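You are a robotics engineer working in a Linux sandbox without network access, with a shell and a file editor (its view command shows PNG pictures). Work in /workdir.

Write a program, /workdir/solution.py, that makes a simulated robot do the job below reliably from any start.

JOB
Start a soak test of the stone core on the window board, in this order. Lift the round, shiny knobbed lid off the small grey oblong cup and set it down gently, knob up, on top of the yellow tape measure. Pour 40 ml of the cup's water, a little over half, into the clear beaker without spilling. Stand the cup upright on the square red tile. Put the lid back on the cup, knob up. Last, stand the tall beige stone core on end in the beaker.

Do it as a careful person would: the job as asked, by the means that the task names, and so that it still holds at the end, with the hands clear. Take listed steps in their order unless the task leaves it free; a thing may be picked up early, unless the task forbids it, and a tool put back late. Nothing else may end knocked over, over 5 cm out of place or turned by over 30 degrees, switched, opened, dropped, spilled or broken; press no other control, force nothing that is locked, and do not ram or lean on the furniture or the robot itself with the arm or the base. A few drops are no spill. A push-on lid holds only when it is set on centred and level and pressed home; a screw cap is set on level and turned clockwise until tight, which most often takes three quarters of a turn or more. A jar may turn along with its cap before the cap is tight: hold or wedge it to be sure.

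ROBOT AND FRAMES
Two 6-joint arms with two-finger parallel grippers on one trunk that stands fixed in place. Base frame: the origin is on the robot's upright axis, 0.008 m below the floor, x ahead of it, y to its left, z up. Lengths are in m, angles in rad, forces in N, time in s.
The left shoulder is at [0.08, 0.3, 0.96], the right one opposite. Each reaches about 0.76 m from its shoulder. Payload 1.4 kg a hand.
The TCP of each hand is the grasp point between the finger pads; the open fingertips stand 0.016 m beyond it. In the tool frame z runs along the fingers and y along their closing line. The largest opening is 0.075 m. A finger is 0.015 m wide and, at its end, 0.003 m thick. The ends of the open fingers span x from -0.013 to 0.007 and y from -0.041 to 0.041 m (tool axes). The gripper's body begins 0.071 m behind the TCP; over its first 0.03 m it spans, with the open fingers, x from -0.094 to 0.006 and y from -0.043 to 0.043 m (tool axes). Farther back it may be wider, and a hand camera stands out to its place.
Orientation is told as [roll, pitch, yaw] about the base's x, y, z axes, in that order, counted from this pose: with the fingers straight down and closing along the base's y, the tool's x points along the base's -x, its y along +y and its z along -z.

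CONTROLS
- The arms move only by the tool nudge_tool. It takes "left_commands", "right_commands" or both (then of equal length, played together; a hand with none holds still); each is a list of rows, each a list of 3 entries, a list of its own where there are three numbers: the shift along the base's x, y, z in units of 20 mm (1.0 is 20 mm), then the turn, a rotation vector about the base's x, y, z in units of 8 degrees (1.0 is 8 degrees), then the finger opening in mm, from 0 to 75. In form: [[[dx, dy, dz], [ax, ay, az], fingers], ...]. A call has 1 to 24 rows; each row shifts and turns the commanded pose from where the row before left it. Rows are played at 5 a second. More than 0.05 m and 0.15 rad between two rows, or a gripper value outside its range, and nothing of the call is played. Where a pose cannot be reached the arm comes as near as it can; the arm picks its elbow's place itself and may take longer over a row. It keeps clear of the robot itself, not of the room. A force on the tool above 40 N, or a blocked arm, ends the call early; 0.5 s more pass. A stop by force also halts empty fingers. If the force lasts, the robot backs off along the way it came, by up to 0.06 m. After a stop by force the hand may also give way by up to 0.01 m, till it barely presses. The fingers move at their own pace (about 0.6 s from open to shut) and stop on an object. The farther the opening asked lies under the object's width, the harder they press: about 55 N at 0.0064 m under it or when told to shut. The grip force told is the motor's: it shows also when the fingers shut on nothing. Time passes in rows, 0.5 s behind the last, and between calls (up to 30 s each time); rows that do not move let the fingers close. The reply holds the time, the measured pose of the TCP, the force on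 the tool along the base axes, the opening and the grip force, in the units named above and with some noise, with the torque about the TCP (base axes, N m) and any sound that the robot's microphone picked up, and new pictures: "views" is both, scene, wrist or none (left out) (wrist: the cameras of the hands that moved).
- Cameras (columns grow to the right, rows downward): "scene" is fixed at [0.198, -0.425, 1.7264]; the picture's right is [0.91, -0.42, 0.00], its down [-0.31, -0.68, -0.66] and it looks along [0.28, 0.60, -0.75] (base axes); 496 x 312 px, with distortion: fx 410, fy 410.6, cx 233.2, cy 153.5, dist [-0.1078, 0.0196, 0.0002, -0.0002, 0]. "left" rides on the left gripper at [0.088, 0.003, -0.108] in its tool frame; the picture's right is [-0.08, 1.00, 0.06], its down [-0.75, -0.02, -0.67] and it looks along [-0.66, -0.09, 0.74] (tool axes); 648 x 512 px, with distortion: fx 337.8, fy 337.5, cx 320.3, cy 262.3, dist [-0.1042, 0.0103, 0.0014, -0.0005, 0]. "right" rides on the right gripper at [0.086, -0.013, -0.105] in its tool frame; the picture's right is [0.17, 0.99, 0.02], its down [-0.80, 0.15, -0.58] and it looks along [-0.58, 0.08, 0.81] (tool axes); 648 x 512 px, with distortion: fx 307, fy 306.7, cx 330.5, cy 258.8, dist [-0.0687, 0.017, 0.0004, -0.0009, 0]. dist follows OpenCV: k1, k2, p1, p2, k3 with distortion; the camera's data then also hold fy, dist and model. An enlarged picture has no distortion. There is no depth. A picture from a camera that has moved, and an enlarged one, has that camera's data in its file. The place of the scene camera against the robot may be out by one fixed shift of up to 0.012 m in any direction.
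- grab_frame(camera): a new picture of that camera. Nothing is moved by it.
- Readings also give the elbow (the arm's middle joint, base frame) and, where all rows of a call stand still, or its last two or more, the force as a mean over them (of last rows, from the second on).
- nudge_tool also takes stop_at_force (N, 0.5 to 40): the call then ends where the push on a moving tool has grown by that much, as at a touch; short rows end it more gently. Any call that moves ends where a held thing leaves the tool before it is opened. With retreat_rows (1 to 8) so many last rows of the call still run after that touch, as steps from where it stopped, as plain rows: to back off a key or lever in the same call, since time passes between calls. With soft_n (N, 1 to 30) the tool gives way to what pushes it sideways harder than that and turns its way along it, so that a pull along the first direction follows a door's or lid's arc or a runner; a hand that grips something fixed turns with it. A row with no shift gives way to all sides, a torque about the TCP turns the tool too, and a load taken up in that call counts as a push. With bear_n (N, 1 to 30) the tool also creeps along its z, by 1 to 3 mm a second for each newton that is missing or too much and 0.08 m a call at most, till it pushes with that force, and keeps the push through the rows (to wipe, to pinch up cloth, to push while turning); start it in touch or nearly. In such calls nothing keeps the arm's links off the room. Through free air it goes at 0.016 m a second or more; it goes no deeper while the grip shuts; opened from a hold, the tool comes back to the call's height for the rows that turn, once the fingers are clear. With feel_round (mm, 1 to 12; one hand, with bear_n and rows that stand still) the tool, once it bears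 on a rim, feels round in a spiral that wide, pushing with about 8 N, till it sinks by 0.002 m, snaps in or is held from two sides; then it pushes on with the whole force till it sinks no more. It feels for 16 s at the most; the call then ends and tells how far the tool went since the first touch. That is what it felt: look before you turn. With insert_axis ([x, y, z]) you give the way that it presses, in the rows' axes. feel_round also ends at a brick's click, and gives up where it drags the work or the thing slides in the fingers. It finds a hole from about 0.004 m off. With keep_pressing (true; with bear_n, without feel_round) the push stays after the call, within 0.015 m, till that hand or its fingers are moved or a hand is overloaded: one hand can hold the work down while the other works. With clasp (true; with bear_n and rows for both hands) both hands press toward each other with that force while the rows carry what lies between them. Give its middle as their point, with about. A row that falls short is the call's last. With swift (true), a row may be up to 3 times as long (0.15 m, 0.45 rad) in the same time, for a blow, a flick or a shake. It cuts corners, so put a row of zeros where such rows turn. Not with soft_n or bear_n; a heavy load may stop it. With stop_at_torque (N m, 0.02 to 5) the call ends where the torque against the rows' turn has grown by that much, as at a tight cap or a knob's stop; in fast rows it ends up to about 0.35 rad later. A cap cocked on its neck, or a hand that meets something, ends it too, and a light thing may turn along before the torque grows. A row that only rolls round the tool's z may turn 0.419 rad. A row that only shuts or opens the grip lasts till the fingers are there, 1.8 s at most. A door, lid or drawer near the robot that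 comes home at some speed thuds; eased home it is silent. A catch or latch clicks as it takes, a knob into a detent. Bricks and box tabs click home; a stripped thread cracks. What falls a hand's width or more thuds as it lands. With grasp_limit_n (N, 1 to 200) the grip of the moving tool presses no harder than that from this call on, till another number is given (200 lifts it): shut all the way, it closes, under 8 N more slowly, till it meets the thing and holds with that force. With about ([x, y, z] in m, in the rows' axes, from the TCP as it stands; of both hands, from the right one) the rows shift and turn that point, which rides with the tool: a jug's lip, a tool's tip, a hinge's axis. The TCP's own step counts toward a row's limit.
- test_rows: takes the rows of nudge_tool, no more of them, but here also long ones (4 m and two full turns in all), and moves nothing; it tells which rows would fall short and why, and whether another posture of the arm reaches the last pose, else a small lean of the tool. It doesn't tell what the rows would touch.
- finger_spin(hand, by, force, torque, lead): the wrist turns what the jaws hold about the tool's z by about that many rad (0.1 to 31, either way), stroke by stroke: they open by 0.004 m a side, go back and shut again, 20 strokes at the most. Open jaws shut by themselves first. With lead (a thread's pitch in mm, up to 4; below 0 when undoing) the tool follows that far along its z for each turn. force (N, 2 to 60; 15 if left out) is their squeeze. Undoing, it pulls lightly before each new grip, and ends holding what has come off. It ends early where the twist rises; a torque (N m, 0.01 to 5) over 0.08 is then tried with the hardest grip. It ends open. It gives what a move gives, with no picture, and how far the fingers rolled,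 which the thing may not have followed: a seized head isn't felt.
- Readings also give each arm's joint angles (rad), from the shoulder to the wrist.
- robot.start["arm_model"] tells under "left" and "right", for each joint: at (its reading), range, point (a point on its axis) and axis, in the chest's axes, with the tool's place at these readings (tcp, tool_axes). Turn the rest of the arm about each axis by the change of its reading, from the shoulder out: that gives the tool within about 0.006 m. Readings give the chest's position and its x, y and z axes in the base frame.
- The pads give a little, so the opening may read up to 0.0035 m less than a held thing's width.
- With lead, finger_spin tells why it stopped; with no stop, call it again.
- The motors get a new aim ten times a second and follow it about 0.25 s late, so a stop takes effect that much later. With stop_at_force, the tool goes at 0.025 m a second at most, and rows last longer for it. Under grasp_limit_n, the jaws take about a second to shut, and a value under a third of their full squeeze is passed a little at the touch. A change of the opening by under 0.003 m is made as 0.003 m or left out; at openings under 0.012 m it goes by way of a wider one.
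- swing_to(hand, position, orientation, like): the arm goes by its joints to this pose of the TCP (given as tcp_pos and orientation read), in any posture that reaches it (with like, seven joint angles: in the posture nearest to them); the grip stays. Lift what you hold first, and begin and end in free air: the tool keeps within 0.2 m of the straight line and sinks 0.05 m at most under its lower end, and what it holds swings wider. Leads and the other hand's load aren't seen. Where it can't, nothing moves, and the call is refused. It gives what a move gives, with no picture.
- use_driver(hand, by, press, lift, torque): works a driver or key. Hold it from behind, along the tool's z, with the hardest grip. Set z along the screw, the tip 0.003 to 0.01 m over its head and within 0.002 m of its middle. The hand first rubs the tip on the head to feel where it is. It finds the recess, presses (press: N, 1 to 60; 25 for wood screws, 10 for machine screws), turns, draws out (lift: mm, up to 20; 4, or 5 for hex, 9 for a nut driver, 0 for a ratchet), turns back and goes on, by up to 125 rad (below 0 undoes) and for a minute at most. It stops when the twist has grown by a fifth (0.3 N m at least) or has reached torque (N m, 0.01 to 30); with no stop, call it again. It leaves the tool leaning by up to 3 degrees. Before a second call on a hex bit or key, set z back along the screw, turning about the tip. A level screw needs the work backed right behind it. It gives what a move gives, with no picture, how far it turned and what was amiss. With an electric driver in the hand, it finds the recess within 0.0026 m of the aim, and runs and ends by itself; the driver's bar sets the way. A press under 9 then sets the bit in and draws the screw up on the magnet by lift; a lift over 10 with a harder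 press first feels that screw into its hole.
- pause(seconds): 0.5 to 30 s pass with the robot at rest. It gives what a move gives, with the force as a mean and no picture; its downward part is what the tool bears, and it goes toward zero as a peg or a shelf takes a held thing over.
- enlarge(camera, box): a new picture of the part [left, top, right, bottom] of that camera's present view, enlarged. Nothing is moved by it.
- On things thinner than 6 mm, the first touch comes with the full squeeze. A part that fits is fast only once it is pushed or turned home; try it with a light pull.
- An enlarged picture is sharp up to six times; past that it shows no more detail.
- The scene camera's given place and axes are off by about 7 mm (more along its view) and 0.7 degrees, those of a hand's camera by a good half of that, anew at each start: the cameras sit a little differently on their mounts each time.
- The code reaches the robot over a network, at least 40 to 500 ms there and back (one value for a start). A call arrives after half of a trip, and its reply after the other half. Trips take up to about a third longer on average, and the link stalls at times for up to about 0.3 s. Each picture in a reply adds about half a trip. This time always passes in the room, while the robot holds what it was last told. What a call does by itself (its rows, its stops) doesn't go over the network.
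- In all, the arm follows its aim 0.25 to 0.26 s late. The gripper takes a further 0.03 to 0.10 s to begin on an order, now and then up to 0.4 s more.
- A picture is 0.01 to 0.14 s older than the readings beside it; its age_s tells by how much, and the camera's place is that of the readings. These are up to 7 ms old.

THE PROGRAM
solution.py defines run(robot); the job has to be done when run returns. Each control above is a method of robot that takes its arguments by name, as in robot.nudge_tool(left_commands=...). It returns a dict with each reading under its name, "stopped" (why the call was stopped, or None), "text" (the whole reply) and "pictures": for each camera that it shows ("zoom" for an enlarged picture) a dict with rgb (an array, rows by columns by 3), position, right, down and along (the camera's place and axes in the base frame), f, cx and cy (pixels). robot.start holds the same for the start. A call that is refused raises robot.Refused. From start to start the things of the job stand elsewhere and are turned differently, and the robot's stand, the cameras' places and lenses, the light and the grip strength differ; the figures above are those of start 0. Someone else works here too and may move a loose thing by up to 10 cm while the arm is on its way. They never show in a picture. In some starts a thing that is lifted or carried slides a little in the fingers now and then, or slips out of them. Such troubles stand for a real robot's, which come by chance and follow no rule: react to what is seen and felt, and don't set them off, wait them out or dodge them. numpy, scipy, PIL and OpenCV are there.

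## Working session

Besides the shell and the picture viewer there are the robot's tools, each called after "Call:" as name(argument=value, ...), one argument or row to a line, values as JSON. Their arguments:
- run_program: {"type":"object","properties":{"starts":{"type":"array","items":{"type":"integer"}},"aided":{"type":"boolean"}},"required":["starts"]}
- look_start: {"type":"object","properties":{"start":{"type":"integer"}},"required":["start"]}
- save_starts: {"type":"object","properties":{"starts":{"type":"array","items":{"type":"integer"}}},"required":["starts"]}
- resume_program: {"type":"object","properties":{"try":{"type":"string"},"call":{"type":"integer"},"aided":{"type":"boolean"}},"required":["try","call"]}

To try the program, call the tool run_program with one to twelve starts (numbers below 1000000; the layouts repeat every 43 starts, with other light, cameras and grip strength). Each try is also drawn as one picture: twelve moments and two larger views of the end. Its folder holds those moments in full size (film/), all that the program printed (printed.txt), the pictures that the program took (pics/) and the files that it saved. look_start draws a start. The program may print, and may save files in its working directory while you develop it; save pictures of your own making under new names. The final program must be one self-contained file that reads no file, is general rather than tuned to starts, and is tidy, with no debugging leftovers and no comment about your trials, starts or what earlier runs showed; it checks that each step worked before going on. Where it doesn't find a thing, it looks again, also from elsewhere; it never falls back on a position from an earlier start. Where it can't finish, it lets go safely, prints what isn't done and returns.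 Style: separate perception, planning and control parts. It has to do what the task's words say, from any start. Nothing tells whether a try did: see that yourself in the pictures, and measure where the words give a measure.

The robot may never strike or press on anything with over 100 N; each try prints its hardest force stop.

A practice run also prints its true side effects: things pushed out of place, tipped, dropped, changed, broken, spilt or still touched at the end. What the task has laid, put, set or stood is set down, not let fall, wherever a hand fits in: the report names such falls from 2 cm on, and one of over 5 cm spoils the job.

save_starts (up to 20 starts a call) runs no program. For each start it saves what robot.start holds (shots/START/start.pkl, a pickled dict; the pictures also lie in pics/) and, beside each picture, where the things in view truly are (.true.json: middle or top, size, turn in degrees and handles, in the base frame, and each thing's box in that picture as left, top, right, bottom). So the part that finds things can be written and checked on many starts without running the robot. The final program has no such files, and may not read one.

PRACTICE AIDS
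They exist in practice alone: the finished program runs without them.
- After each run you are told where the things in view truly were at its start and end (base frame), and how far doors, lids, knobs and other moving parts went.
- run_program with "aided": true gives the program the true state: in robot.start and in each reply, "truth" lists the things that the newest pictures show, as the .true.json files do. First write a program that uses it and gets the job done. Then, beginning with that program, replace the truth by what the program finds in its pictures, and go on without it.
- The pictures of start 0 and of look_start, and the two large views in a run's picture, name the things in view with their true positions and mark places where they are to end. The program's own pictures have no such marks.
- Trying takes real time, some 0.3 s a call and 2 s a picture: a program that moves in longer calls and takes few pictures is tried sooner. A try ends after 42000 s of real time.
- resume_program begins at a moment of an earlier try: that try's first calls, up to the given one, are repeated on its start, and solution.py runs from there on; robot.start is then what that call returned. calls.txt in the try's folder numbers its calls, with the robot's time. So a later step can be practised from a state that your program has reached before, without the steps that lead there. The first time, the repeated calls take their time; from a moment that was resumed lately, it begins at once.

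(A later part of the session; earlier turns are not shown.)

View /workdir/tmp/a.png

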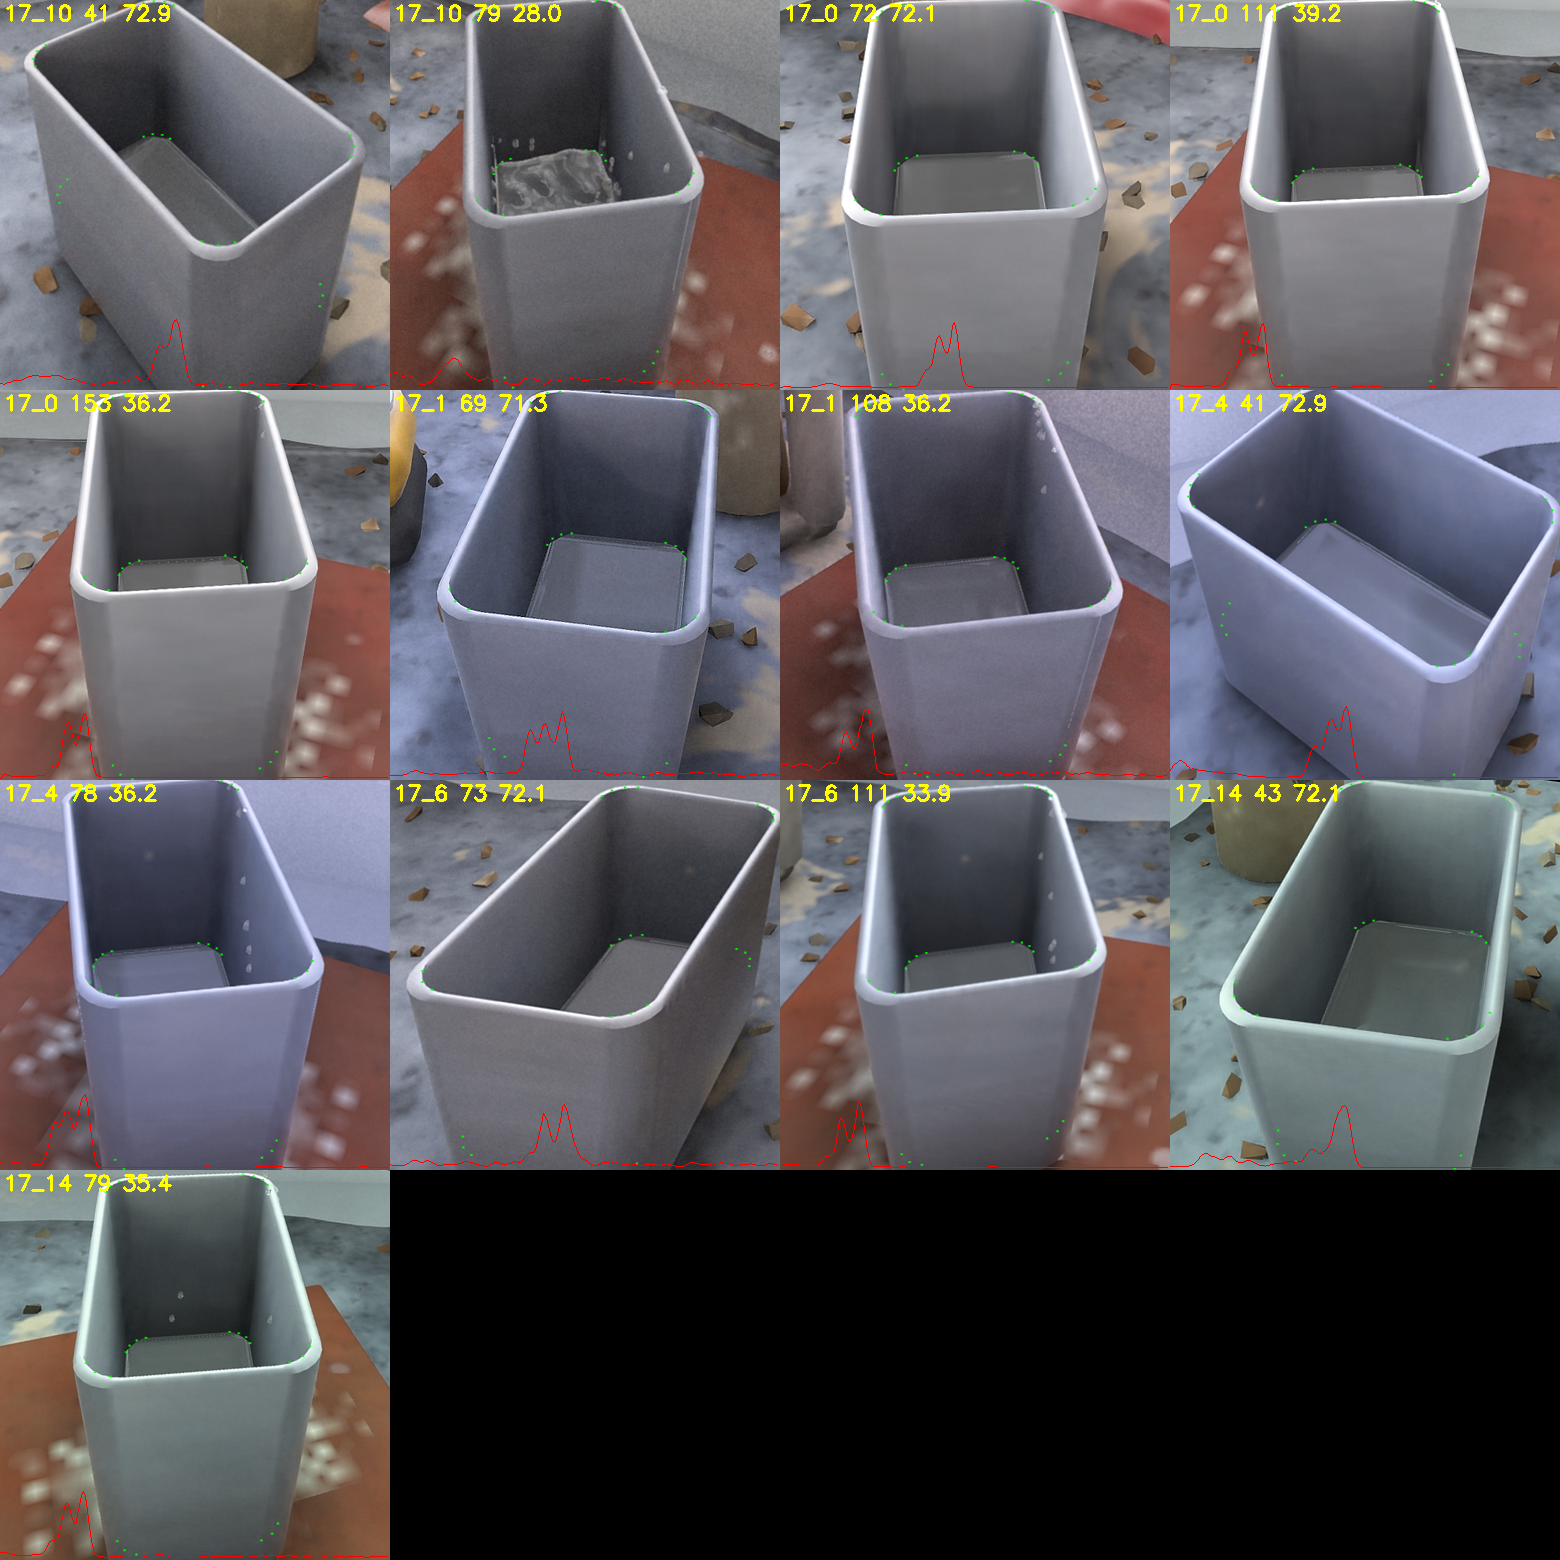

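```bash
cd /workdir && wc -l src/* && cat src/00_head* src/10_geometry* src/20_robot*
```

```text
   39 src/00_head.py
  128 src/10_geometry.py
  166 src/20_robot.py
  169 src/25_things.py
  247 src/30_views.py
  222 src/35_board.py
  197 src/40_finding.py
  393 src/50_planning.py
  160 src/70_arm.py
  248 src/75_hand.py
  204 src/90_job.py
 2173 total
"""Start a soak test: lid aside, 40 ml into the beaker, cup on the tile, lid back, core in.

The parts, in order: geometry, models of the robot and the things, perception, planning,
control, and the job itself. Lengths are in m, angles in rad, poses are 4 x 4 matrices.
"""
from contextlib import contextmanager, suppress
from copy import copy
from dataclasses import dataclass, field, replace
from functools import cached_property, lru_cache, partial
from itertools import combinations, product, zip_longest

import cv2
import numpy as np
from numpy.linalg import inv, norm
from scipy.optimize import brentq
from scipy.signal import find_peaks
from scipy.spatial import ConvexHull
from scipy.spatial.transform import Rotation

DEG = np.pi / 180
ML = 1e-6
DOSE = 40 * ML
UP = np.array([0.0, 0.0, 1.0])


class Trouble(Exception):
    """A step did not work."""


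class BadGrip(Trouble):
    """A hand can't do its task with the grip that it has."""


class NoPlan(Trouble):
    """As things seem to stand, no hand can do a task."""


class NoOutlook(Trouble):
    """A hand can't go where its camera would show a thing."""
# ======================================================================================
# Geometry
# ======================================================================================

def turn(vector):
    """The rotation matrices of rotation vectors."""
    vector = np.asarray(vector, float)
    matrices = Rotation.from_rotvec(vector.reshape(-1, 3)).as_matrix()
    return matrices.reshape(vector.shape[:-1] + (3, 3))


def turn_of(matrix):
    """The rotation vectors of rotation matrices."""
    return Rotation.from_matrix(matrix).as_rotvec()


def about(axis, angle):
    """Rotations about the x (0), y (1) or z (2) axis."""
    angle = np.asarray(angle, float)
    i, j = (axis + 1) % 3, (axis + 2) % 3
    matrix = np.zeros(angle.shape + (3, 3))
    matrix[..., axis, axis] = 1
    matrix[..., i, i] = matrix[..., j, j] = np.cos(angle)
    matrix[..., j, i] = np.sin(angle)
    matrix[..., i, j] = -matrix[..., j, i]
    return matrix


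def pose(position=(0, 0, 0), rotation=np.eye(3)):
    """Poses from positions and rotations."""
    position = np.asarray(position, float)
    result = np.zeros(np.broadcast_shapes(position.shape[:-1], rotation.shape[:-2]) + (4, 4))
    result[..., :3, :3], result[..., :3, 3], result[..., 3, 3] = rotation, position, 1
    return result


def apply(frame, points):
    """Points of a frame (or of each of many frames) in the frame's parent."""
    points = np.asarray(points, float)
    if points.ndim == 1:
        return frame[..., :3, :3] @ points + frame[..., :3, 3]
    return points @ np.swapaxes(frame[..., :3, :3], -1, -2) + frame[..., None, :3, 3]


def shifted(frame, shift):
    """Poses moved along the parent's axes."""
    return pose(frame[..., :3, 3] + shift, frame[..., :3, :3])


def nudged(frame, step):
    """A pose shifted by step[:3] and turned on the spot by step[3:], in the parent's axes."""
    return pose(frame[:3, 3] + step[..., :3], turn(step[..., 3:]) @ frame[:3, :3])


def step_between(first, second):
    """The steps that nudge the first poses into the second ones."""
    rotation = second[..., :3, :3] @ np.swapaxes(first[..., :3, :3], -1, -2)
    return np.concatenate([(second - first)[..., :3, 3], turn_of(rotation)], -1)


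def line(*stations, count=12):
    """Poses along straight lines through the stations."""
    shares = np.linspace(0, 1, count)[:, None]
    return np.vstack([nudged(first, shares * step_between(first, second))
                      for first, second in zip(stations, stations[1:])])


def arc(first, second, centre, count=24):
    """Poses from the first to the second that swing round an upright axis through the centre."""
    swings = np.linspace(*(bearing(end[:3, 3] - centre) for end in (first, second)), count)
    frames = pose(centre, about(2, swings))
    return frames @ line(inv(frames[0]) @ first, inv(frames[-1]) @ second, count=count)


def lean(frame):
    """The angle between a frame's z axis and the vertical."""
    return np.arccos(np.clip(frame[..., 2, 2], -1, 1))


def bearing(vector):
    """The compass angle of vectors in the level plane."""
    return np.arctan2(vector[..., 1], vector[..., 0])


def grid(*axes):
    """All combinations of the values, as one flat array for each argument."""
    return [values.ravel() for values in np.meshgrid(*axes, indexing="ij")]


def box(xs, ys, zs):
    """The corners of a box."""
    return np.array(list(product(xs, ys, zs)), float)


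def skin(corners, spacing):
    """Points spread over the edges of the corners' convex hull."""
    ends = corners[ConvexHull(corners).simplices]
    points = np.linspace(ends, np.roll(ends, 1, 1), 12).reshape(-1, 3)
    return points[np.unique(np.round(points / spacing), axis=0, return_index=True)[1]]


class Solid:
    """The convex hull of some points, as an obstacle to hands and to sight."""

    def __init__(self, points):
        planes = ConvexHull(points).equations
        planes = planes[np.unique(planes.round(3), axis=0, return_index=True)[1]]
        self.normals = planes[:, :3].astype(np.float32)
        self.offsets = planes[:, 3:].astype(np.float32)
        self.bounds = points.min(0), points.max(0)

    def _heights(self, points):
        return self.normals @ points.reshape(-1, 3).astype(np.float32).T + self.offsets

    def distance(self, points, far=0.04):
        """How far points lie outside at least, up to a limit; negative inside."""
        near = ((points > self.bounds[0] - far) & (points < self.bounds[1] + far)).all(-1)
        result = np.full(near.shape, far)
        result[near] = np.minimum(self._heights(points[near]).max(0), far)
        return result

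    def hides(self, eye, points):
        """Whether the solid lies between the eye and each of the points."""
        near, far = self._heights(np.broadcast_to(eye, points.shape)), self._heights(points)
        crossing = near / np.where(near == far, 1e-9, near - far)
        enters = np.where(near >= far, crossing, 0).max(0, initial=0)
        leaves = np.where(near < far, crossing, 1).min(0, initial=1)
        return (enters < leaves).reshape(points.shape[:-1])
# ======================================================================================
# Model of the robot
# ======================================================================================

JOINTS = [0, 1, 3, 4, 5, 6]
FINGERS_DOWN = np.diag([-1.0, 1.0, -1.0])
WIDE_OPEN = 0.075

# One finger in the tool frame, with y counted outward from its pad.
FINGER = np.array([
    [0.007, 0, 0.016], [0.007, 0.004, 0.016], [-0.008, 0, 0.016], [-0.008, 0.004, 0.016],
    [0.007, 0, -0.071], [0.007, 0.025, -0.071], [0.007, 0.025, -0.053],
    [-0.088, 0, -0.071], [-0.088, 0.025, -0.071]])
PALM = box((-0.094, 0.006), (-0.047, 0.047), (-0.102, -0.071))
MOTOR = box((-0.074, -0.014), (-0.03, 0.03), (-0.16, -0.1))
CAMERA = box((-0.014, 0, 0.014), (-0.014, 0.014), (-0.03, -0.015, 0))
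ARM_RADIUS = 0.04
# The outer end of the swivel's motor, from the swivel: x along its axis, y along the wrist's.
KNUCKLE = box([-0.1], (-0.03, 0.03), (-0.035, 0.035))
DECK = box((-0.3, 0.16), (-0.45, 0.45), (0, 0.9))
# The room that the left arm takes up at rest.
AT_REST = np.r_[box((-0.06, 0.04), (0.2, 0.3), (0.9, 1.35)),
                box((0.15, 0.3), (0.39, 0.53), (0.9, 1.35))]
# The edges of a finger that the hand's camera sees, as chains of points.
FINGER_EDGES = [[[0.0061, 0.0009, 0.0147], [0.0056, 0.0029, 0.015], [0.0061, 0.0075, -0.0128],
                 [0.0066, 0.0237, -0.0531]],
                [[-0.0171, 0.0002, 0.0029], [-0.0511, 0.0025, -0.0347]]]


def aimed(pitch, heading, roll=0.0):
    """Tool rotations: the fingers swung up from straight down toward a heading, and rolled."""
    return about(2, heading) @ about(1, -np.asarray(pitch)) @ FINGERS_DOWN @ about(2, roll)


def both_fingers(points, opening):
    """Points of one finger, on each of the two fingers."""
    return [(np.asarray(points) + [0, opening / 2, 0]) * [1, side, 1] for side in (1, -1)]


@lru_cache(16)
def hand_solids(opening):
    """The hand's parts in the tool frame."""
    return [Solid(part) for part in both_fingers(FINGER, opening) + [PALM, MOTOR]]


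@dataclass
class Posture:
    """What an arm's motors tell at one moment, its load (kg), and the way each joint last went."""
    tool: np.ndarray
    joints: np.ndarray
    opening: float = WIDE_OPEN
    load: float = 0.0
    way: np.ndarray = field(default_factory=lambda: np.zeros(6))


class Linkage:
    """The kinematics of one arm. Joint angles are counted alike for both arms."""

    MASSES = np.array([1.4, 1.0, 0.85, 0.6])

    def __init__(self, start, side):
        model = start["arm_model"][side]
        mirror = -1 if side == "left" else 1
        ranges = np.array(model["range"])[JOINTS].T - [0, 0, 0, 0, np.pi / 2, 0]
        self.limits = np.sort(ranges * [mirror, 1, 1, 1, mirror, mirror], axis=0)
        foot, shoulder, elbow, wrist, swivel, roll = np.array(model["point"])[JOINTS]
        axes, tcp = np.array(model["tool_axes"]), np.array(model["tcp"])
        self.base = np.r_[foot[:2], shoulder[2]] + start["chest position"]
        self.tilt = np.eye(3)
        self.offset = norm((shoulder - foot)[:2])
        self.upper, self.fore = norm(elbow - shoulder), norm(wrist - elbow)
        self.straight = model["at"][3] - np.arccos(
            (elbow - shoulder) @ (wrist - elbow) / self.upper / self.fore)
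        self.neck = norm(np.cross(swivel - wrist, model["axis"][5]))
        self.swivel = np.array([axes[0] @ (roll - tcp), 0, axes[2] @ (swivel - tcp)])

    def forward(self, joints):
        """The tool's pose, the places of shoulder, elbow, wrist and swivel, the joints' axes."""
        q = np.moveaxis(joints, -1, 0)
        yaw = self.tilt @ about(2, q[0])
        neck = yaw @ about(1, q[1] + q[2] + q[3])
        tool = neck @ about(0, q[4]) @ about(2, q[5])
        shoulder = self.base + self.offset * yaw[..., 0]
        elbow = shoulder + self.upper * (yaw @ about(1, q[1]))[..., 2]
        wrist = elbow + self.fore * (yaw @ about(1, q[1] + q[2] - self.straight))[..., 2]
        swivel = wrist + self.neck * neck[..., 2]
        axes = [yaw[..., 2], yaw[..., 1], yaw[..., 1], yaw[..., 1], neck[..., 0], tool[..., 2]]
        return (pose(swivel - tool @ self.swivel, tool),
                np.stack([shoulder, elbow, wrist, swivel], -2), np.stack(axes, -2))

    def inverse(self, tool):
        """Joint angles for tool poses, and the angle left to the nearest limit or full stretch."""
        swivel = (apply(tool, self.swivel) - self.base) @ self.tilt
        yaw = bearing(swivel)
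        local = about(2, -yaw) @ self.tilt.T @ tool[..., :3, :3]
        neck = np.arctan2(local[..., 0, 2], local[..., 2, 2]) % (2 * np.pi)
        out = norm(swivel[..., :2], axis=-1) - self.offset - self.neck * np.sin(neck)
        up = swivel[..., 2] - self.neck * np.cos(neck)
        cosine = (out**2 + up**2 - self.upper**2 - self.fore**2) / (2 * self.upper * self.fore)
        bend = np.arccos(np.clip(cosine, -1, 1))
        shoulder = np.arctan2(out, up) - np.arctan2(
            self.fore * np.sin(bend), self.upper + self.fore * np.cos(bend))
        elbow = bend + self.straight
        joints = np.stack([yaw, shoulder, elbow, neck - shoulder - elbow,
                           -np.arcsin(np.clip(local[..., 1, 2], -1, 1)),
                           np.arctan2(local[..., 1, 0], local[..., 1, 1])], -1)
        spare = np.minimum(joints - self.limits[0], self.limits[1] - joints)
        spare[..., 4] -= 0.2
        return joints, np.minimum(spare.min(-1), (bend - 0.3) / 2 - np.maximum(cosine - 1, 0))

    def torques(self, joints, load, masses=MASSES):
        """The torque of gravity on each joint, from the links' masses and a load (kg)."""
        tool, places, axes = self.forward(joints)
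        shoulder, elbow, wrist, swivel = np.moveaxis(places, -2, 0)
        centres = np.stack([(shoulder + elbow) / 2, (elbow + wrist) / 2, swivel,
                            apply(tool, PALM.mean(0)), tool[..., :3, 3]], -2)
        pivots = np.array([0, 0, 1, 2, 3, 3])
        borne = 9.81 * np.r_[masses, load] * (np.arange(5) >= pivots[:, None])
        levers = borne @ centres - borne.sum(1)[:, None] * places[..., pivots, :]
        return (np.cross(levers, -UP) * axes).sum(-1)


class ArmErrors:
    """How an arm and its camera truly stand against their readings.

    The values: six joint offsets, a shift and a tilt of the arm's base, and the step that
    corrects the camera's place in the tool frame.
    """

    OFFSETS, SHIFT, TILT, MOUNT = slice(0, 6), slice(6, 9), slice(9, 11), slice(11, 17)
    SPREAD = np.array([0.01] * 3 + [0.05] * 3 + [0.008] * 3 + [0.003, 0.02]
                      + [0.0005] * 3 + [0.005] * 3)
    DRIFT = np.array([0.0004] * 3 + [0.001] * 3 + [0] * 11)
    # The gears' give (rad for each N m), and their play toward gravity and against the last move.
    GIVE = np.array([0, 0.00065, 0.0012, 0.0046, 0.0046, 0.0046])
    PLAY = np.array([0, 0, 0, 0, 0.0028, 0])
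    BACKLASH = np.array([0.0024, 0, 0, 0, 0.0006, 0.0006])

    def __init__(self, linkage):
        self.nominal = linkage
        self.values, self.covariance = np.zeros(len(self.SPREAD)), np.diag(self.SPREAD**2)

    @property
    def linkage(self):
        """The arm's kinematics, from where its base truly stands."""
        linkage = copy(self.nominal)
        linkage.base = linkage.base + self.values[self.SHIFT]
        linkage.tilt = turn([*self.values[self.TILT], 0])
        linkage.limits = np.clip(linkage.limits + self.values[self.OFFSETS], *linkage.limits)
        return linkage

    def offsets(self, joints, load, way):
        """The true joint angles less their readings."""
        torques = self.nominal.torques(joints, load)
        return (self.values[self.OFFSETS] + self.GIVE * torques
                + self.PLAY * np.tanh(torques / 0.05) - self.BACKLASH * way)

    def true_tool(self, posture):
        """Where the tool truly is."""
        offsets = self.offsets(posture.joints, posture.load, posture.way)
        return self.linkage.forward(posture.joints + offsets)[0]

    def correct(self, camera, posture):
        """The true poses of the hand's camera and of the tool."""
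        tool, mount = self.true_tool(posture), inv(posture.tool) @ camera
        return tool @ nudged(np.eye(4), self.values[self.MOUNT]) @ mount, tool
```

```bash
cd /workdir && cat src/50_planning*
```

```text
# ======================================================================================
# Planning
# ======================================================================================

SPINS = pose(rotation=about(2, np.arange(0, 360, 10) * DEG))
STAND_OFF, LIFT = 0.07, 0.025
NO_CARGO = np.zeros((0, 3))


def backed(tools, distance=STAND_OFF):
    """Tool poses drawn back along their fingers."""
    return shifted(tools, -distance * tools[..., :3, 2])


def cheapest(options):
    return min(options, key=lambda option: option.cost)


def same_poses(thing):
    """The poses in which a thing looks just as it stands."""
    return thing.pose @ SPINS[::1 if thing.shape.round else len(SPINS) // 2]


def turned_like(thing, frame):
    """Of the poses in which a thing looks as it stands, the one that is turned like a frame."""
    frames = same_poses(thing)
    return frames[(frames[:, :3, 0] @ frame[:3, 0]).argmax()]


def squared(grip, grasp):
    """A thing's pose in the tool frame, once the fingers have shut on it near a grasp."""
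    off = grip @ grasp
    return pose(off[:3, 3] * [1, 0, 1], about(1, np.arctan2(-off[2, 0], off[0, 0]))) @ inv(grasp)


@dataclass
class Grasps:
    """The tool's poses in a thing's frame, and their costs, for gripping a width with a force."""
    tools: np.ndarray
    costs: np.ndarray
    width: float
    force: float

    @property
    def opening(self):
        """How wide the fingers open for them."""
        return self.width + 0.014

    @classmethod
    def by_knob(cls):
        pitch = np.arange(20, 66, 5)
        tools = backed(pose(0.022 * UP, aimed(pitch * DEG, 0)), 0.009)
        return cls(tools, ((pitch - 35) / 20)**2, 0.019, 40)

    @classmethod
    def across_cup(cls):
        pitch, offset, height = grid(np.arange(10, 71, 10), [-0.02, -0.003, 0.014], [0.056, 0.064])
        lever = offset - (0.071 - height) * np.tan(pitch * DEG)
        costs = ((pitch - 40) / 50)**2 + (lever / 0.025)**2 + 50 * (height - 0.056)
        return cls(pose(np.c_[offset, 0 * offset, height], aimed(pitch * DEG, 0)), costs, 0.06, 45)

    @classmethod
    def by_cup_wall(cls):
        """For moving the cup out of a place where the hand has no room around it."""
        pitch, heading, end = grid([30, 40, 50], [0, np.pi], [0, 1])
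        walls = pose(rotation=about(2, end * np.pi / 2)) @ pose(
            [0, 0.0282, 0.068] + np.outer(end, [0, 0.02, 0]), about(0, -HOLLOW.SLOPE))
        tools = walls @ pose(rotation=aimed(pitch * DEG, heading))
        return cls(tools, 4 + ((pitch - 35) / 30)**2, 0.003, 45)

    @classmethod
    def across_core(cls):
        pitch, height = grid(np.arange(30, 91, 10), [0.116, 0.128])
        costs = ((pitch - 50) / 50)**2 + (height - 0.116) / 0.04
        return cls(pose(np.outer(height, UP), aimed(pitch * DEG, 0)), costs, 0.056, 60)


GRASPS = {LID: [Grasps.by_knob()], CORE: [Grasps.across_core()],
          CUP: [Grasps.across_cup(), Grasps.by_cup_wall()]}


def pouring(beaker, side, heading, veer, tilt):
    """The cup's poses with its lip over the beaker, as low as the beaker's rim lets it be.

    It is tilted toward a side of its own, which points to a heading; that veers as it tilts.
    """
    side, heading, tilt = np.broadcast_arrays(side, heading + veer * (1 - tilt), tilt)
    rotation = about(2, heading) @ about(1, tilt) @ about(2, -side)
    lip = HOLLOW.rim[(about(2, side)[..., 0] @ HOLLOW.rim.T).argmax(-1)]
    frames = pose(beaker.top - 0.01 * about(2, heading)[..., 0], rotation) @ pose(-lip)
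    points = apply(frames, np.linspace(lip, lip * [0.93, 0.88, 0], 12, axis=-2)) - beaker.top
    outside = np.maximum(norm(points[..., :2], axis=-1) - 0.045, 0)
    return shifted(frames, UP * (0.011 - (points[..., 2] + outside).min(-1, keepdims=True)))


@dataclass
class Hold:
    """A thing's pose, the tool's pose in the thing's frame, and what that choice costs."""
    frame: np.ndarray
    grasp: np.ndarray
    cost: float


class Planner:
    """Weighs poses and ways for a hand and its cargo, among all but the thing that it handles."""

    def __init__(self, arm, scene, thing, opening, cargo=NO_CARGO):
        self.linkage, self.blocks = arm.errors.linkage, arm.blocks
        self.board, self.laden = scene.board, len(cargo) > 0
        column = self.linkage.base + np.r_[ring(-0.3, 0.06, count=12), ring(0.1, 0.06, count=12)]
        other_arm = AT_REST * [1, -np.sign(self.linkage.base[1]), 1]
        self.obstacles = [*scene.obstacles(thing), *map(Solid, (other_arm, DECK, column))]
        stalk = np.linspace(arm.mount[:3, 3], MOTOR.mean(0), 5)
        self.points = np.vstack([*both_fingers(np.r_[FINGER, skin(FINGER, 0.03)], opening),
                                 skin(PALM, 0.04), MOTOR, stalk, apply(arm.mount, CAMERA), cargo])
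        self.radii = np.r_[np.zeros(len(self.points) + len(KNUCKLE)), [ARM_RADIUS] * 4]

    def _clearance(self, tools, joints):
        _, places, axes = self.linkage.forward(joints)
        _, elbow, wrist, swivel = np.moveaxis(places, -2, 0)
        x, y = axes[..., 4, :], axes[..., 3, :]
        knuckle = apply(pose(swivel, np.stack([x, y, np.cross(x, y)], -1)), KNUCKLE)
        links = np.stack([swivel, wrist, (3 * wrist + elbow) / 4, (wrist + elbow) / 2], -2)
        points = np.float32(np.concatenate([apply(tools, self.points), knuckle, links], -2))
        return np.stack([(solid.distance(points, 0.08) - self.radii).min(-1)
                         for solid in self.obstacles], -1)

    def _overhangs(self, tools):
        """Whether the cargo would miss the board if it fell."""
        return self.laden & ~self.board.covers(tools[..., :3, 3], 0.04)

    def _blocked(self, joints):
        """How often the arm was held up near each path."""
        return sum((norm(joints - block, axis=-1) < 0.25).any(-1) for block in self.blocks)

    def costs(self, paths, extra=0.0, most=12):
        """What each path costs in closeness to joint limits and obstacles; inf if it won't do.

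        Only the most promising paths are tested for obstacles, more only if none of these do.
        """
        joints, spare = self.linkage.inverse(paths)
        spare = spare.min(-1)
        strain = np.where(spare > 0.02, extra + (0.08 / np.maximum(spare, 0.02))**2, np.inf)
        strain += 0.1 * (joints[..., 4:]**2).sum(-1).mean(-1) + 5 * self._blocked(joints)
        costs, order = np.full(len(paths), np.inf), np.argsort(strain)[:np.isfinite(strain).sum()]
        for first in range(0, len(order), most):
            some = order[first:first + most]
            if strain[some[0]] > costs.min() - 0.5 * first / most:
                break
            room = self._clearance(paths[some], joints[some]).min(-2)
            crowding = ((0.016 / room)**2 - 0.16).sum(-1)
            costs[some] = np.where(room.min(-1) > 0.004, strain[some] + crowding, np.inf)
        return costs

    def allows(self, path):
        """Whether a path is just about within reach and clear."""
        joints, spare = self.linkage.inverse(path)
        return spare.min() > 0 and self._clearance(path, joints).min() > 0.001

    def hold(self, frames, choices, extra=0.0, rise=LIFT):
        """The best of a thing's poses and of its grasps, for taking it up or setting it down."""
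        tools = (frames[:, None] @ choices).reshape(-1, 4, 4)
        stations = [backed(tools), backed(tools, STAND_OFF / 2), tools, shifted(tools, UP * rise)]
        costs = self.costs(np.stack(stations, 1), np.tile(extra, len(frames)))
        frame, grasp = divmod(costs.argmin(), len(choices))
        return Hold(frames[frame], choices[grasp], costs.min())

    def pour(self, beaker, grasp):
        """The side, heading and veer for pouring with a grasp, and the cost."""
        ways = np.column_stack(grid(np.array([-58, -45, -32, 32, 45, 58]) * DEG,
                                    np.arange(0, 360, 20) * DEG, [-0.7, 0, 0.7]))
        frames = pouring(beaker, *ways.T[..., None], np.array([0, 20, 35, 45, 55, 69]) * DEG)
        costs = self.costs(frames @ grasp, abs(abs(ways[:, 0]) - 45 * DEG))
        return ways[costs.argmin()], costs.min()

    def route(self, start, goal):
        """A clear path: direct, or lifted, drawn in and turned into line with the arm."""
        reach = max(norm((end[:3, 3] - self.linkage.base)[:2]) for end in (start, goal))
        radii = {0.17, *(max(reach - pull, 0.21) for pull in (0, 0.05, 0.12, 0.22, 1))}
        paths = np.array([self._detour(start, goal, *how) for how in product(
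            (-1, 0, 0.03, 0.06, 0.1, 0.15), radii, (0, 0.7))])
        steps = norm(np.diff(paths[..., :3, 3], axis=1, prepend=paths[:, :1, :3, 3]), axis=2)
        joints, spares = self.linkage.inverse(paths)
        efforts = ((steps * (1 + self._overhangs(paths))).sum(1) + self._blocked(joints)
                   + 0.05 * abs(np.diff(joints, axis=1)).sum((1, 2)))
        efforts[spares.min(1) < min(0.02, *spares[0, [0, -1]]) - 0.01] = np.inf
        best, least = None, np.inf
        for k in np.argsort(efforts):
            if efforts[k] >= least:
                break
            room = self._clearance(paths[k], joints[k])
            cost = efforts[k] + self._risk(room, steps[k].cumsum()[:, None])
            if cost < least:
                best, least = paths[k], cost
        if best is None:
            raise Trouble("there is no clear way for the hand")
        return best

    def _detour(self, start, goal, lift, radius, ease):
        base, height = self.linkage.base, max(start[2, 3], goal[2, 3]) + lift
        outward = [(end[:3, 3] - base) * [1, 1, 0] for end in (start, goal)]
        first, second = (
            pose(end[:3, 3] + UP * max(height - end[2, 3], 0) + out * min(radius / norm(out) - 1, 0),
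                 about(2, ease * np.arcsin(end[:3, 1] @ out / norm(out))) @ end[:3, :3])
            for end, out in zip((start, goal), outward))
        return np.vstack([line(start, first, count=8), arc(first, second, base),
                          line(second, goal, count=8)])

    @staticmethod
    def _risk(room, run):
        """A path has to have room, less so near its ends if these are tight."""
        wanted = np.minimum(np.minimum(room[0] + run / 5, room[-1] + (run[-1] - run) / 5), 0.027)
        if (room < np.minimum(np.minimum(room[0], room[-1]) - 0.004, 0.005)).any():
            return np.inf
        return (np.maximum(wanted - room, 0).max(0)**2).sum() / 0.02**2

    def outlook(self, tools, shown, near):
        """Of poses that show these shares of something, a good one close to a pose."""
        away = step_between(near, tools)
        extra = (8 * norm(away[:, :3], axis=1) + norm(away[:, 3:], axis=1) + self._overhangs(tools)
                 + np.interp(shown, [0.3, 0.6, 1], [15, 1.6, 0], left=np.inf))
        costs = self.costs(tools[:, None], extra / 3)
        if np.isinf(costs.min()):
            raise NoOutlook("there is no place to look from")
        return tools[costs.argmin()]


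def viewpoints(arm, target, laden):
    """Tool poses with a target before the camera; a laden hand tilts no more than it has to."""
    headings = bearing(target - arm.errors.linkage.base) + np.arange(-45, 46, 15) * DEG
    if laden:
        rotation = arm.aim[:3, :3] @ about(1, max(115 * DEG - lean(arm.aim), 0))
        rotations = about(2, headings + np.pi / 2 - bearing(rotation[:, 1])) @ rotation
    else:
        rotations = aimed(*grid(np.arange(10, 51, 8) * DEG, headings[1::2]))
    spots = grid([0.07, 0.04, 0.01, -0.03], np.linspace(-0.1, 0.1, 5), np.arange(0.03, 0.32, 0.04))
    return (pose(target, rotations)[:, None] @ pose(-np.column_stack(spots))).reshape(-1, 4, 4)


@dataclass
class Place:
    """Where a thing is to stand: on a base, or without one at a spot of the board."""
    base: Thing = None
    spot: np.ndarray = None
    inside: bool = False

    @property
    def point(self):
        if self.base is None:
            return self.spot[:3, 3]
        return self.base.foot + BEAKER_FLOOR * UP if self.inside else self.base.top

    @property
    def rise(self):
        """How high over it a thing has to arrive."""
        return 0.11 if self.inside else LIFT

    def holds(self, thing):
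        """Whether a thing stands there, well within the edges of the base."""
        if self.base is None:
            return norm(thing.foot - self.point) < 0.02
        off = abs((thing.foot - self.point) @ self.base.pose[:3, :3])
        leeway = {CUP: (0.008, 0.0045), TILE: (0.02, 0.02)}.get(self.base.shape, (0.011, 0.011))
        return not thing.missing and (off < (*leeway, 0.006)).all()

    def frames(self, thing):
        """The poses that a thing may have there."""
        if self.base is None:
            return same_poses(replace(thing, pose=self.spot))
        return pose(self.point) @ SPINS


@dataclass
class Move:
    """An arm takes a thing with a hold, which is one of some grasps, to bring it to a place."""
    arm: object
    thing: Thing
    grasps: Grasps
    hold: Hold
    place: Place
    cost: float


class Tactics:
    """Chooses the arm and the grasp for a task, and a move that makes way for it if need be."""

    SECOND_ARM, DETOUR = 1.0, 3.0

    def __init__(self, scene, arms):
        self.scene, self.arms = scene, arms

    def next_move(self, thing, place, pour=False):
        """The move that brings a thing to a place, or the one that has to come before it."""
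        core = self.scene.core
        uses = {arm: self._uses(arm, thing, place, pour) + k * self.SECOND_ARM
                for k, arm in enumerate(self.arms)}
        fair = min(costs.min() for costs in uses.values()) + self.DETOUR + 1
        best = self._first_move(thing, place, uses, fair)
        if best.cost > fair + self.DETOUR and thing is not core:
            with core.supposed(shifted(core.pose, -UP)):
                freed = self._first_move(thing, place, uses, fair)

            def afterwards():
                planner, hold = self._planner(freed.arm, thing, freed.grasps), freed.hold
                if norm(core.foot - freed.place.point) < 0.1:
                    return np.inf
                return freed.cost + planner.hold(hold.frame[None], hold.grasp[None]).cost

            if freed.cost + self.DETOUR < best.cost:
                best = cheapest([best, *self._detours(core, afterwards)])
        if np.isinf(best.cost):
            raise NoPlan(f"no hand can bring the {thing.name} to its place")
        return best

    def parking(self, hand):
        """A free spot close by where a hand can set down what it holds."""
        def cost(place, crowding):
            hold = planner.hold(place.frames(thing), inv(hand.grip)[None])
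            return hold.cost + crowding + 10 * norm(place.point - thing.foot)

        thing = hand.held
        planner = self._planner(hand, thing, hand.grasps)
        spots = self._free_spots(thing)
        if not spots:
            raise Trouble(f"there is no free spot for the {thing.name}")
        return min(spots, key=lambda spot: cost(*spot))[0]

    def _first_move(self, thing, place, uses, fair):
        """The thing goes to its place at once if that costs little, else maybe by a free spot."""
        def direct():
            holds = {arm: self._planner(arm, thing, grasps).hold(same_poses(thing), grasps.tools, use)
                     for arm, use in uses.items()}
            return cheapest(Move(arm, thing, grasps, hold, place, hold.cost)
                            for arm, hold in holds.items())

        grasps = GRASPS[thing.shape][0]
        move = direct()
        if move.cost < fair:
            return move
        return cheapest([move, *self._detours(thing, lambda: direct().cost)])

    def _planner(self, arm, thing, grasps, cargo=NO_CARGO):
        return Planner(arm, self.scene, thing, grasps.opening, cargo)

    def _each_grasp(self, arm, thing, grasps, frames, rise=LIFT):
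        planner = self._planner(arm, thing, grasps)
        return [planner.hold(frames, tool[None], cost, rise)
                for tool, cost in zip(grasps.tools, grasps.costs)]

    def _uses(self, arm, thing, place, pour):
        """What each grasp costs once the thing is in the hand."""
        grasps = GRASPS[thing.shape][0]
        holds = self._each_grasp(arm, thing, grasps, place.frames(thing), place.rise)
        for hold in holds:
            if pour and np.isfinite(hold.cost):
                cargo = apply(inv(hold.grasp), thing.shape.skin)
                planner = self._planner(arm, thing, grasps, cargo)
                hold.cost += planner.pour(self.scene.beaker, hold.grasp)[1]
        return np.array([hold.cost for hold in holds])

    def _detours(self, thing, afterwards):
        """Moves of a thing to free spots, each with the cost of what follows."""
        spots = []
        for place, crowding in self._free_spots(thing):
            with thing.supposed(place.spot):
                spots.append((place, self.DETOUR + crowding + afterwards()))
        for arm, grasps in product(self.arms, GRASPS[thing.shape]):
            planner = self._planner(arm, thing, grasps)
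            takes = self._each_grasp(arm, thing, grasps, same_poses(thing))
            for place, later in spots:
                costs = [take.cost + later for take in takes]
                put = planner.hold(place.frames(thing), grasps.tools, costs)
                hold = next(take for take in takes if np.array_equal(take.grasp, put.grasp))
                yield Move(arm, thing, grasps, hold, place, put.cost)

    def _free_spots(self, thing):
        """Places on the bare board between the job's things, and how crowded each one is."""
        board = self.scene.board
        ends = [apply(inv(board.frame), each.foot)[1] for each in self.scene.things]
        own = np.clip(apply(inv(board.frame), thing.foot), [0.07, 0, 0], [0.2, 1, 0])
        others = grid(np.arange(0.07, 0.22, 0.02), np.arange(min(ends) + 0.05, max(ends), 0.02), 0)
        points = apply(board.frame, np.r_[[own], np.column_stack(others)])
        radius = norm(thing.shape.corners[:, :2], axis=1).max()
        room = np.min([solid.distance(points + 0.015 * UP, 0.12)
                       for solid in self.scene.obstacles(thing)[1:]], 0) - radius
        free = (room > 0.012) & board.covers(points, 0.055)
        chosen = [0] if free[0] else []
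        for k in np.argsort(-room + 0.05 * norm(points - thing.foot, axis=1)):
            if free[k] and all(norm(points[k] - points[j]) > 0.05 for j in chosen):
                chosen.append(k)
        headings = bearing(points - np.mean([arm.errors.linkage.base for arm in self.arms], 0))
        return [(Place(spot=pose(points[k], about(2, headings[k] + yaw))), (0.02 / room[k])**2)
                for k in chosen[:14] for yaw in ([0] if thing.shape.round else [-0.6, 0, 0.6])]
```

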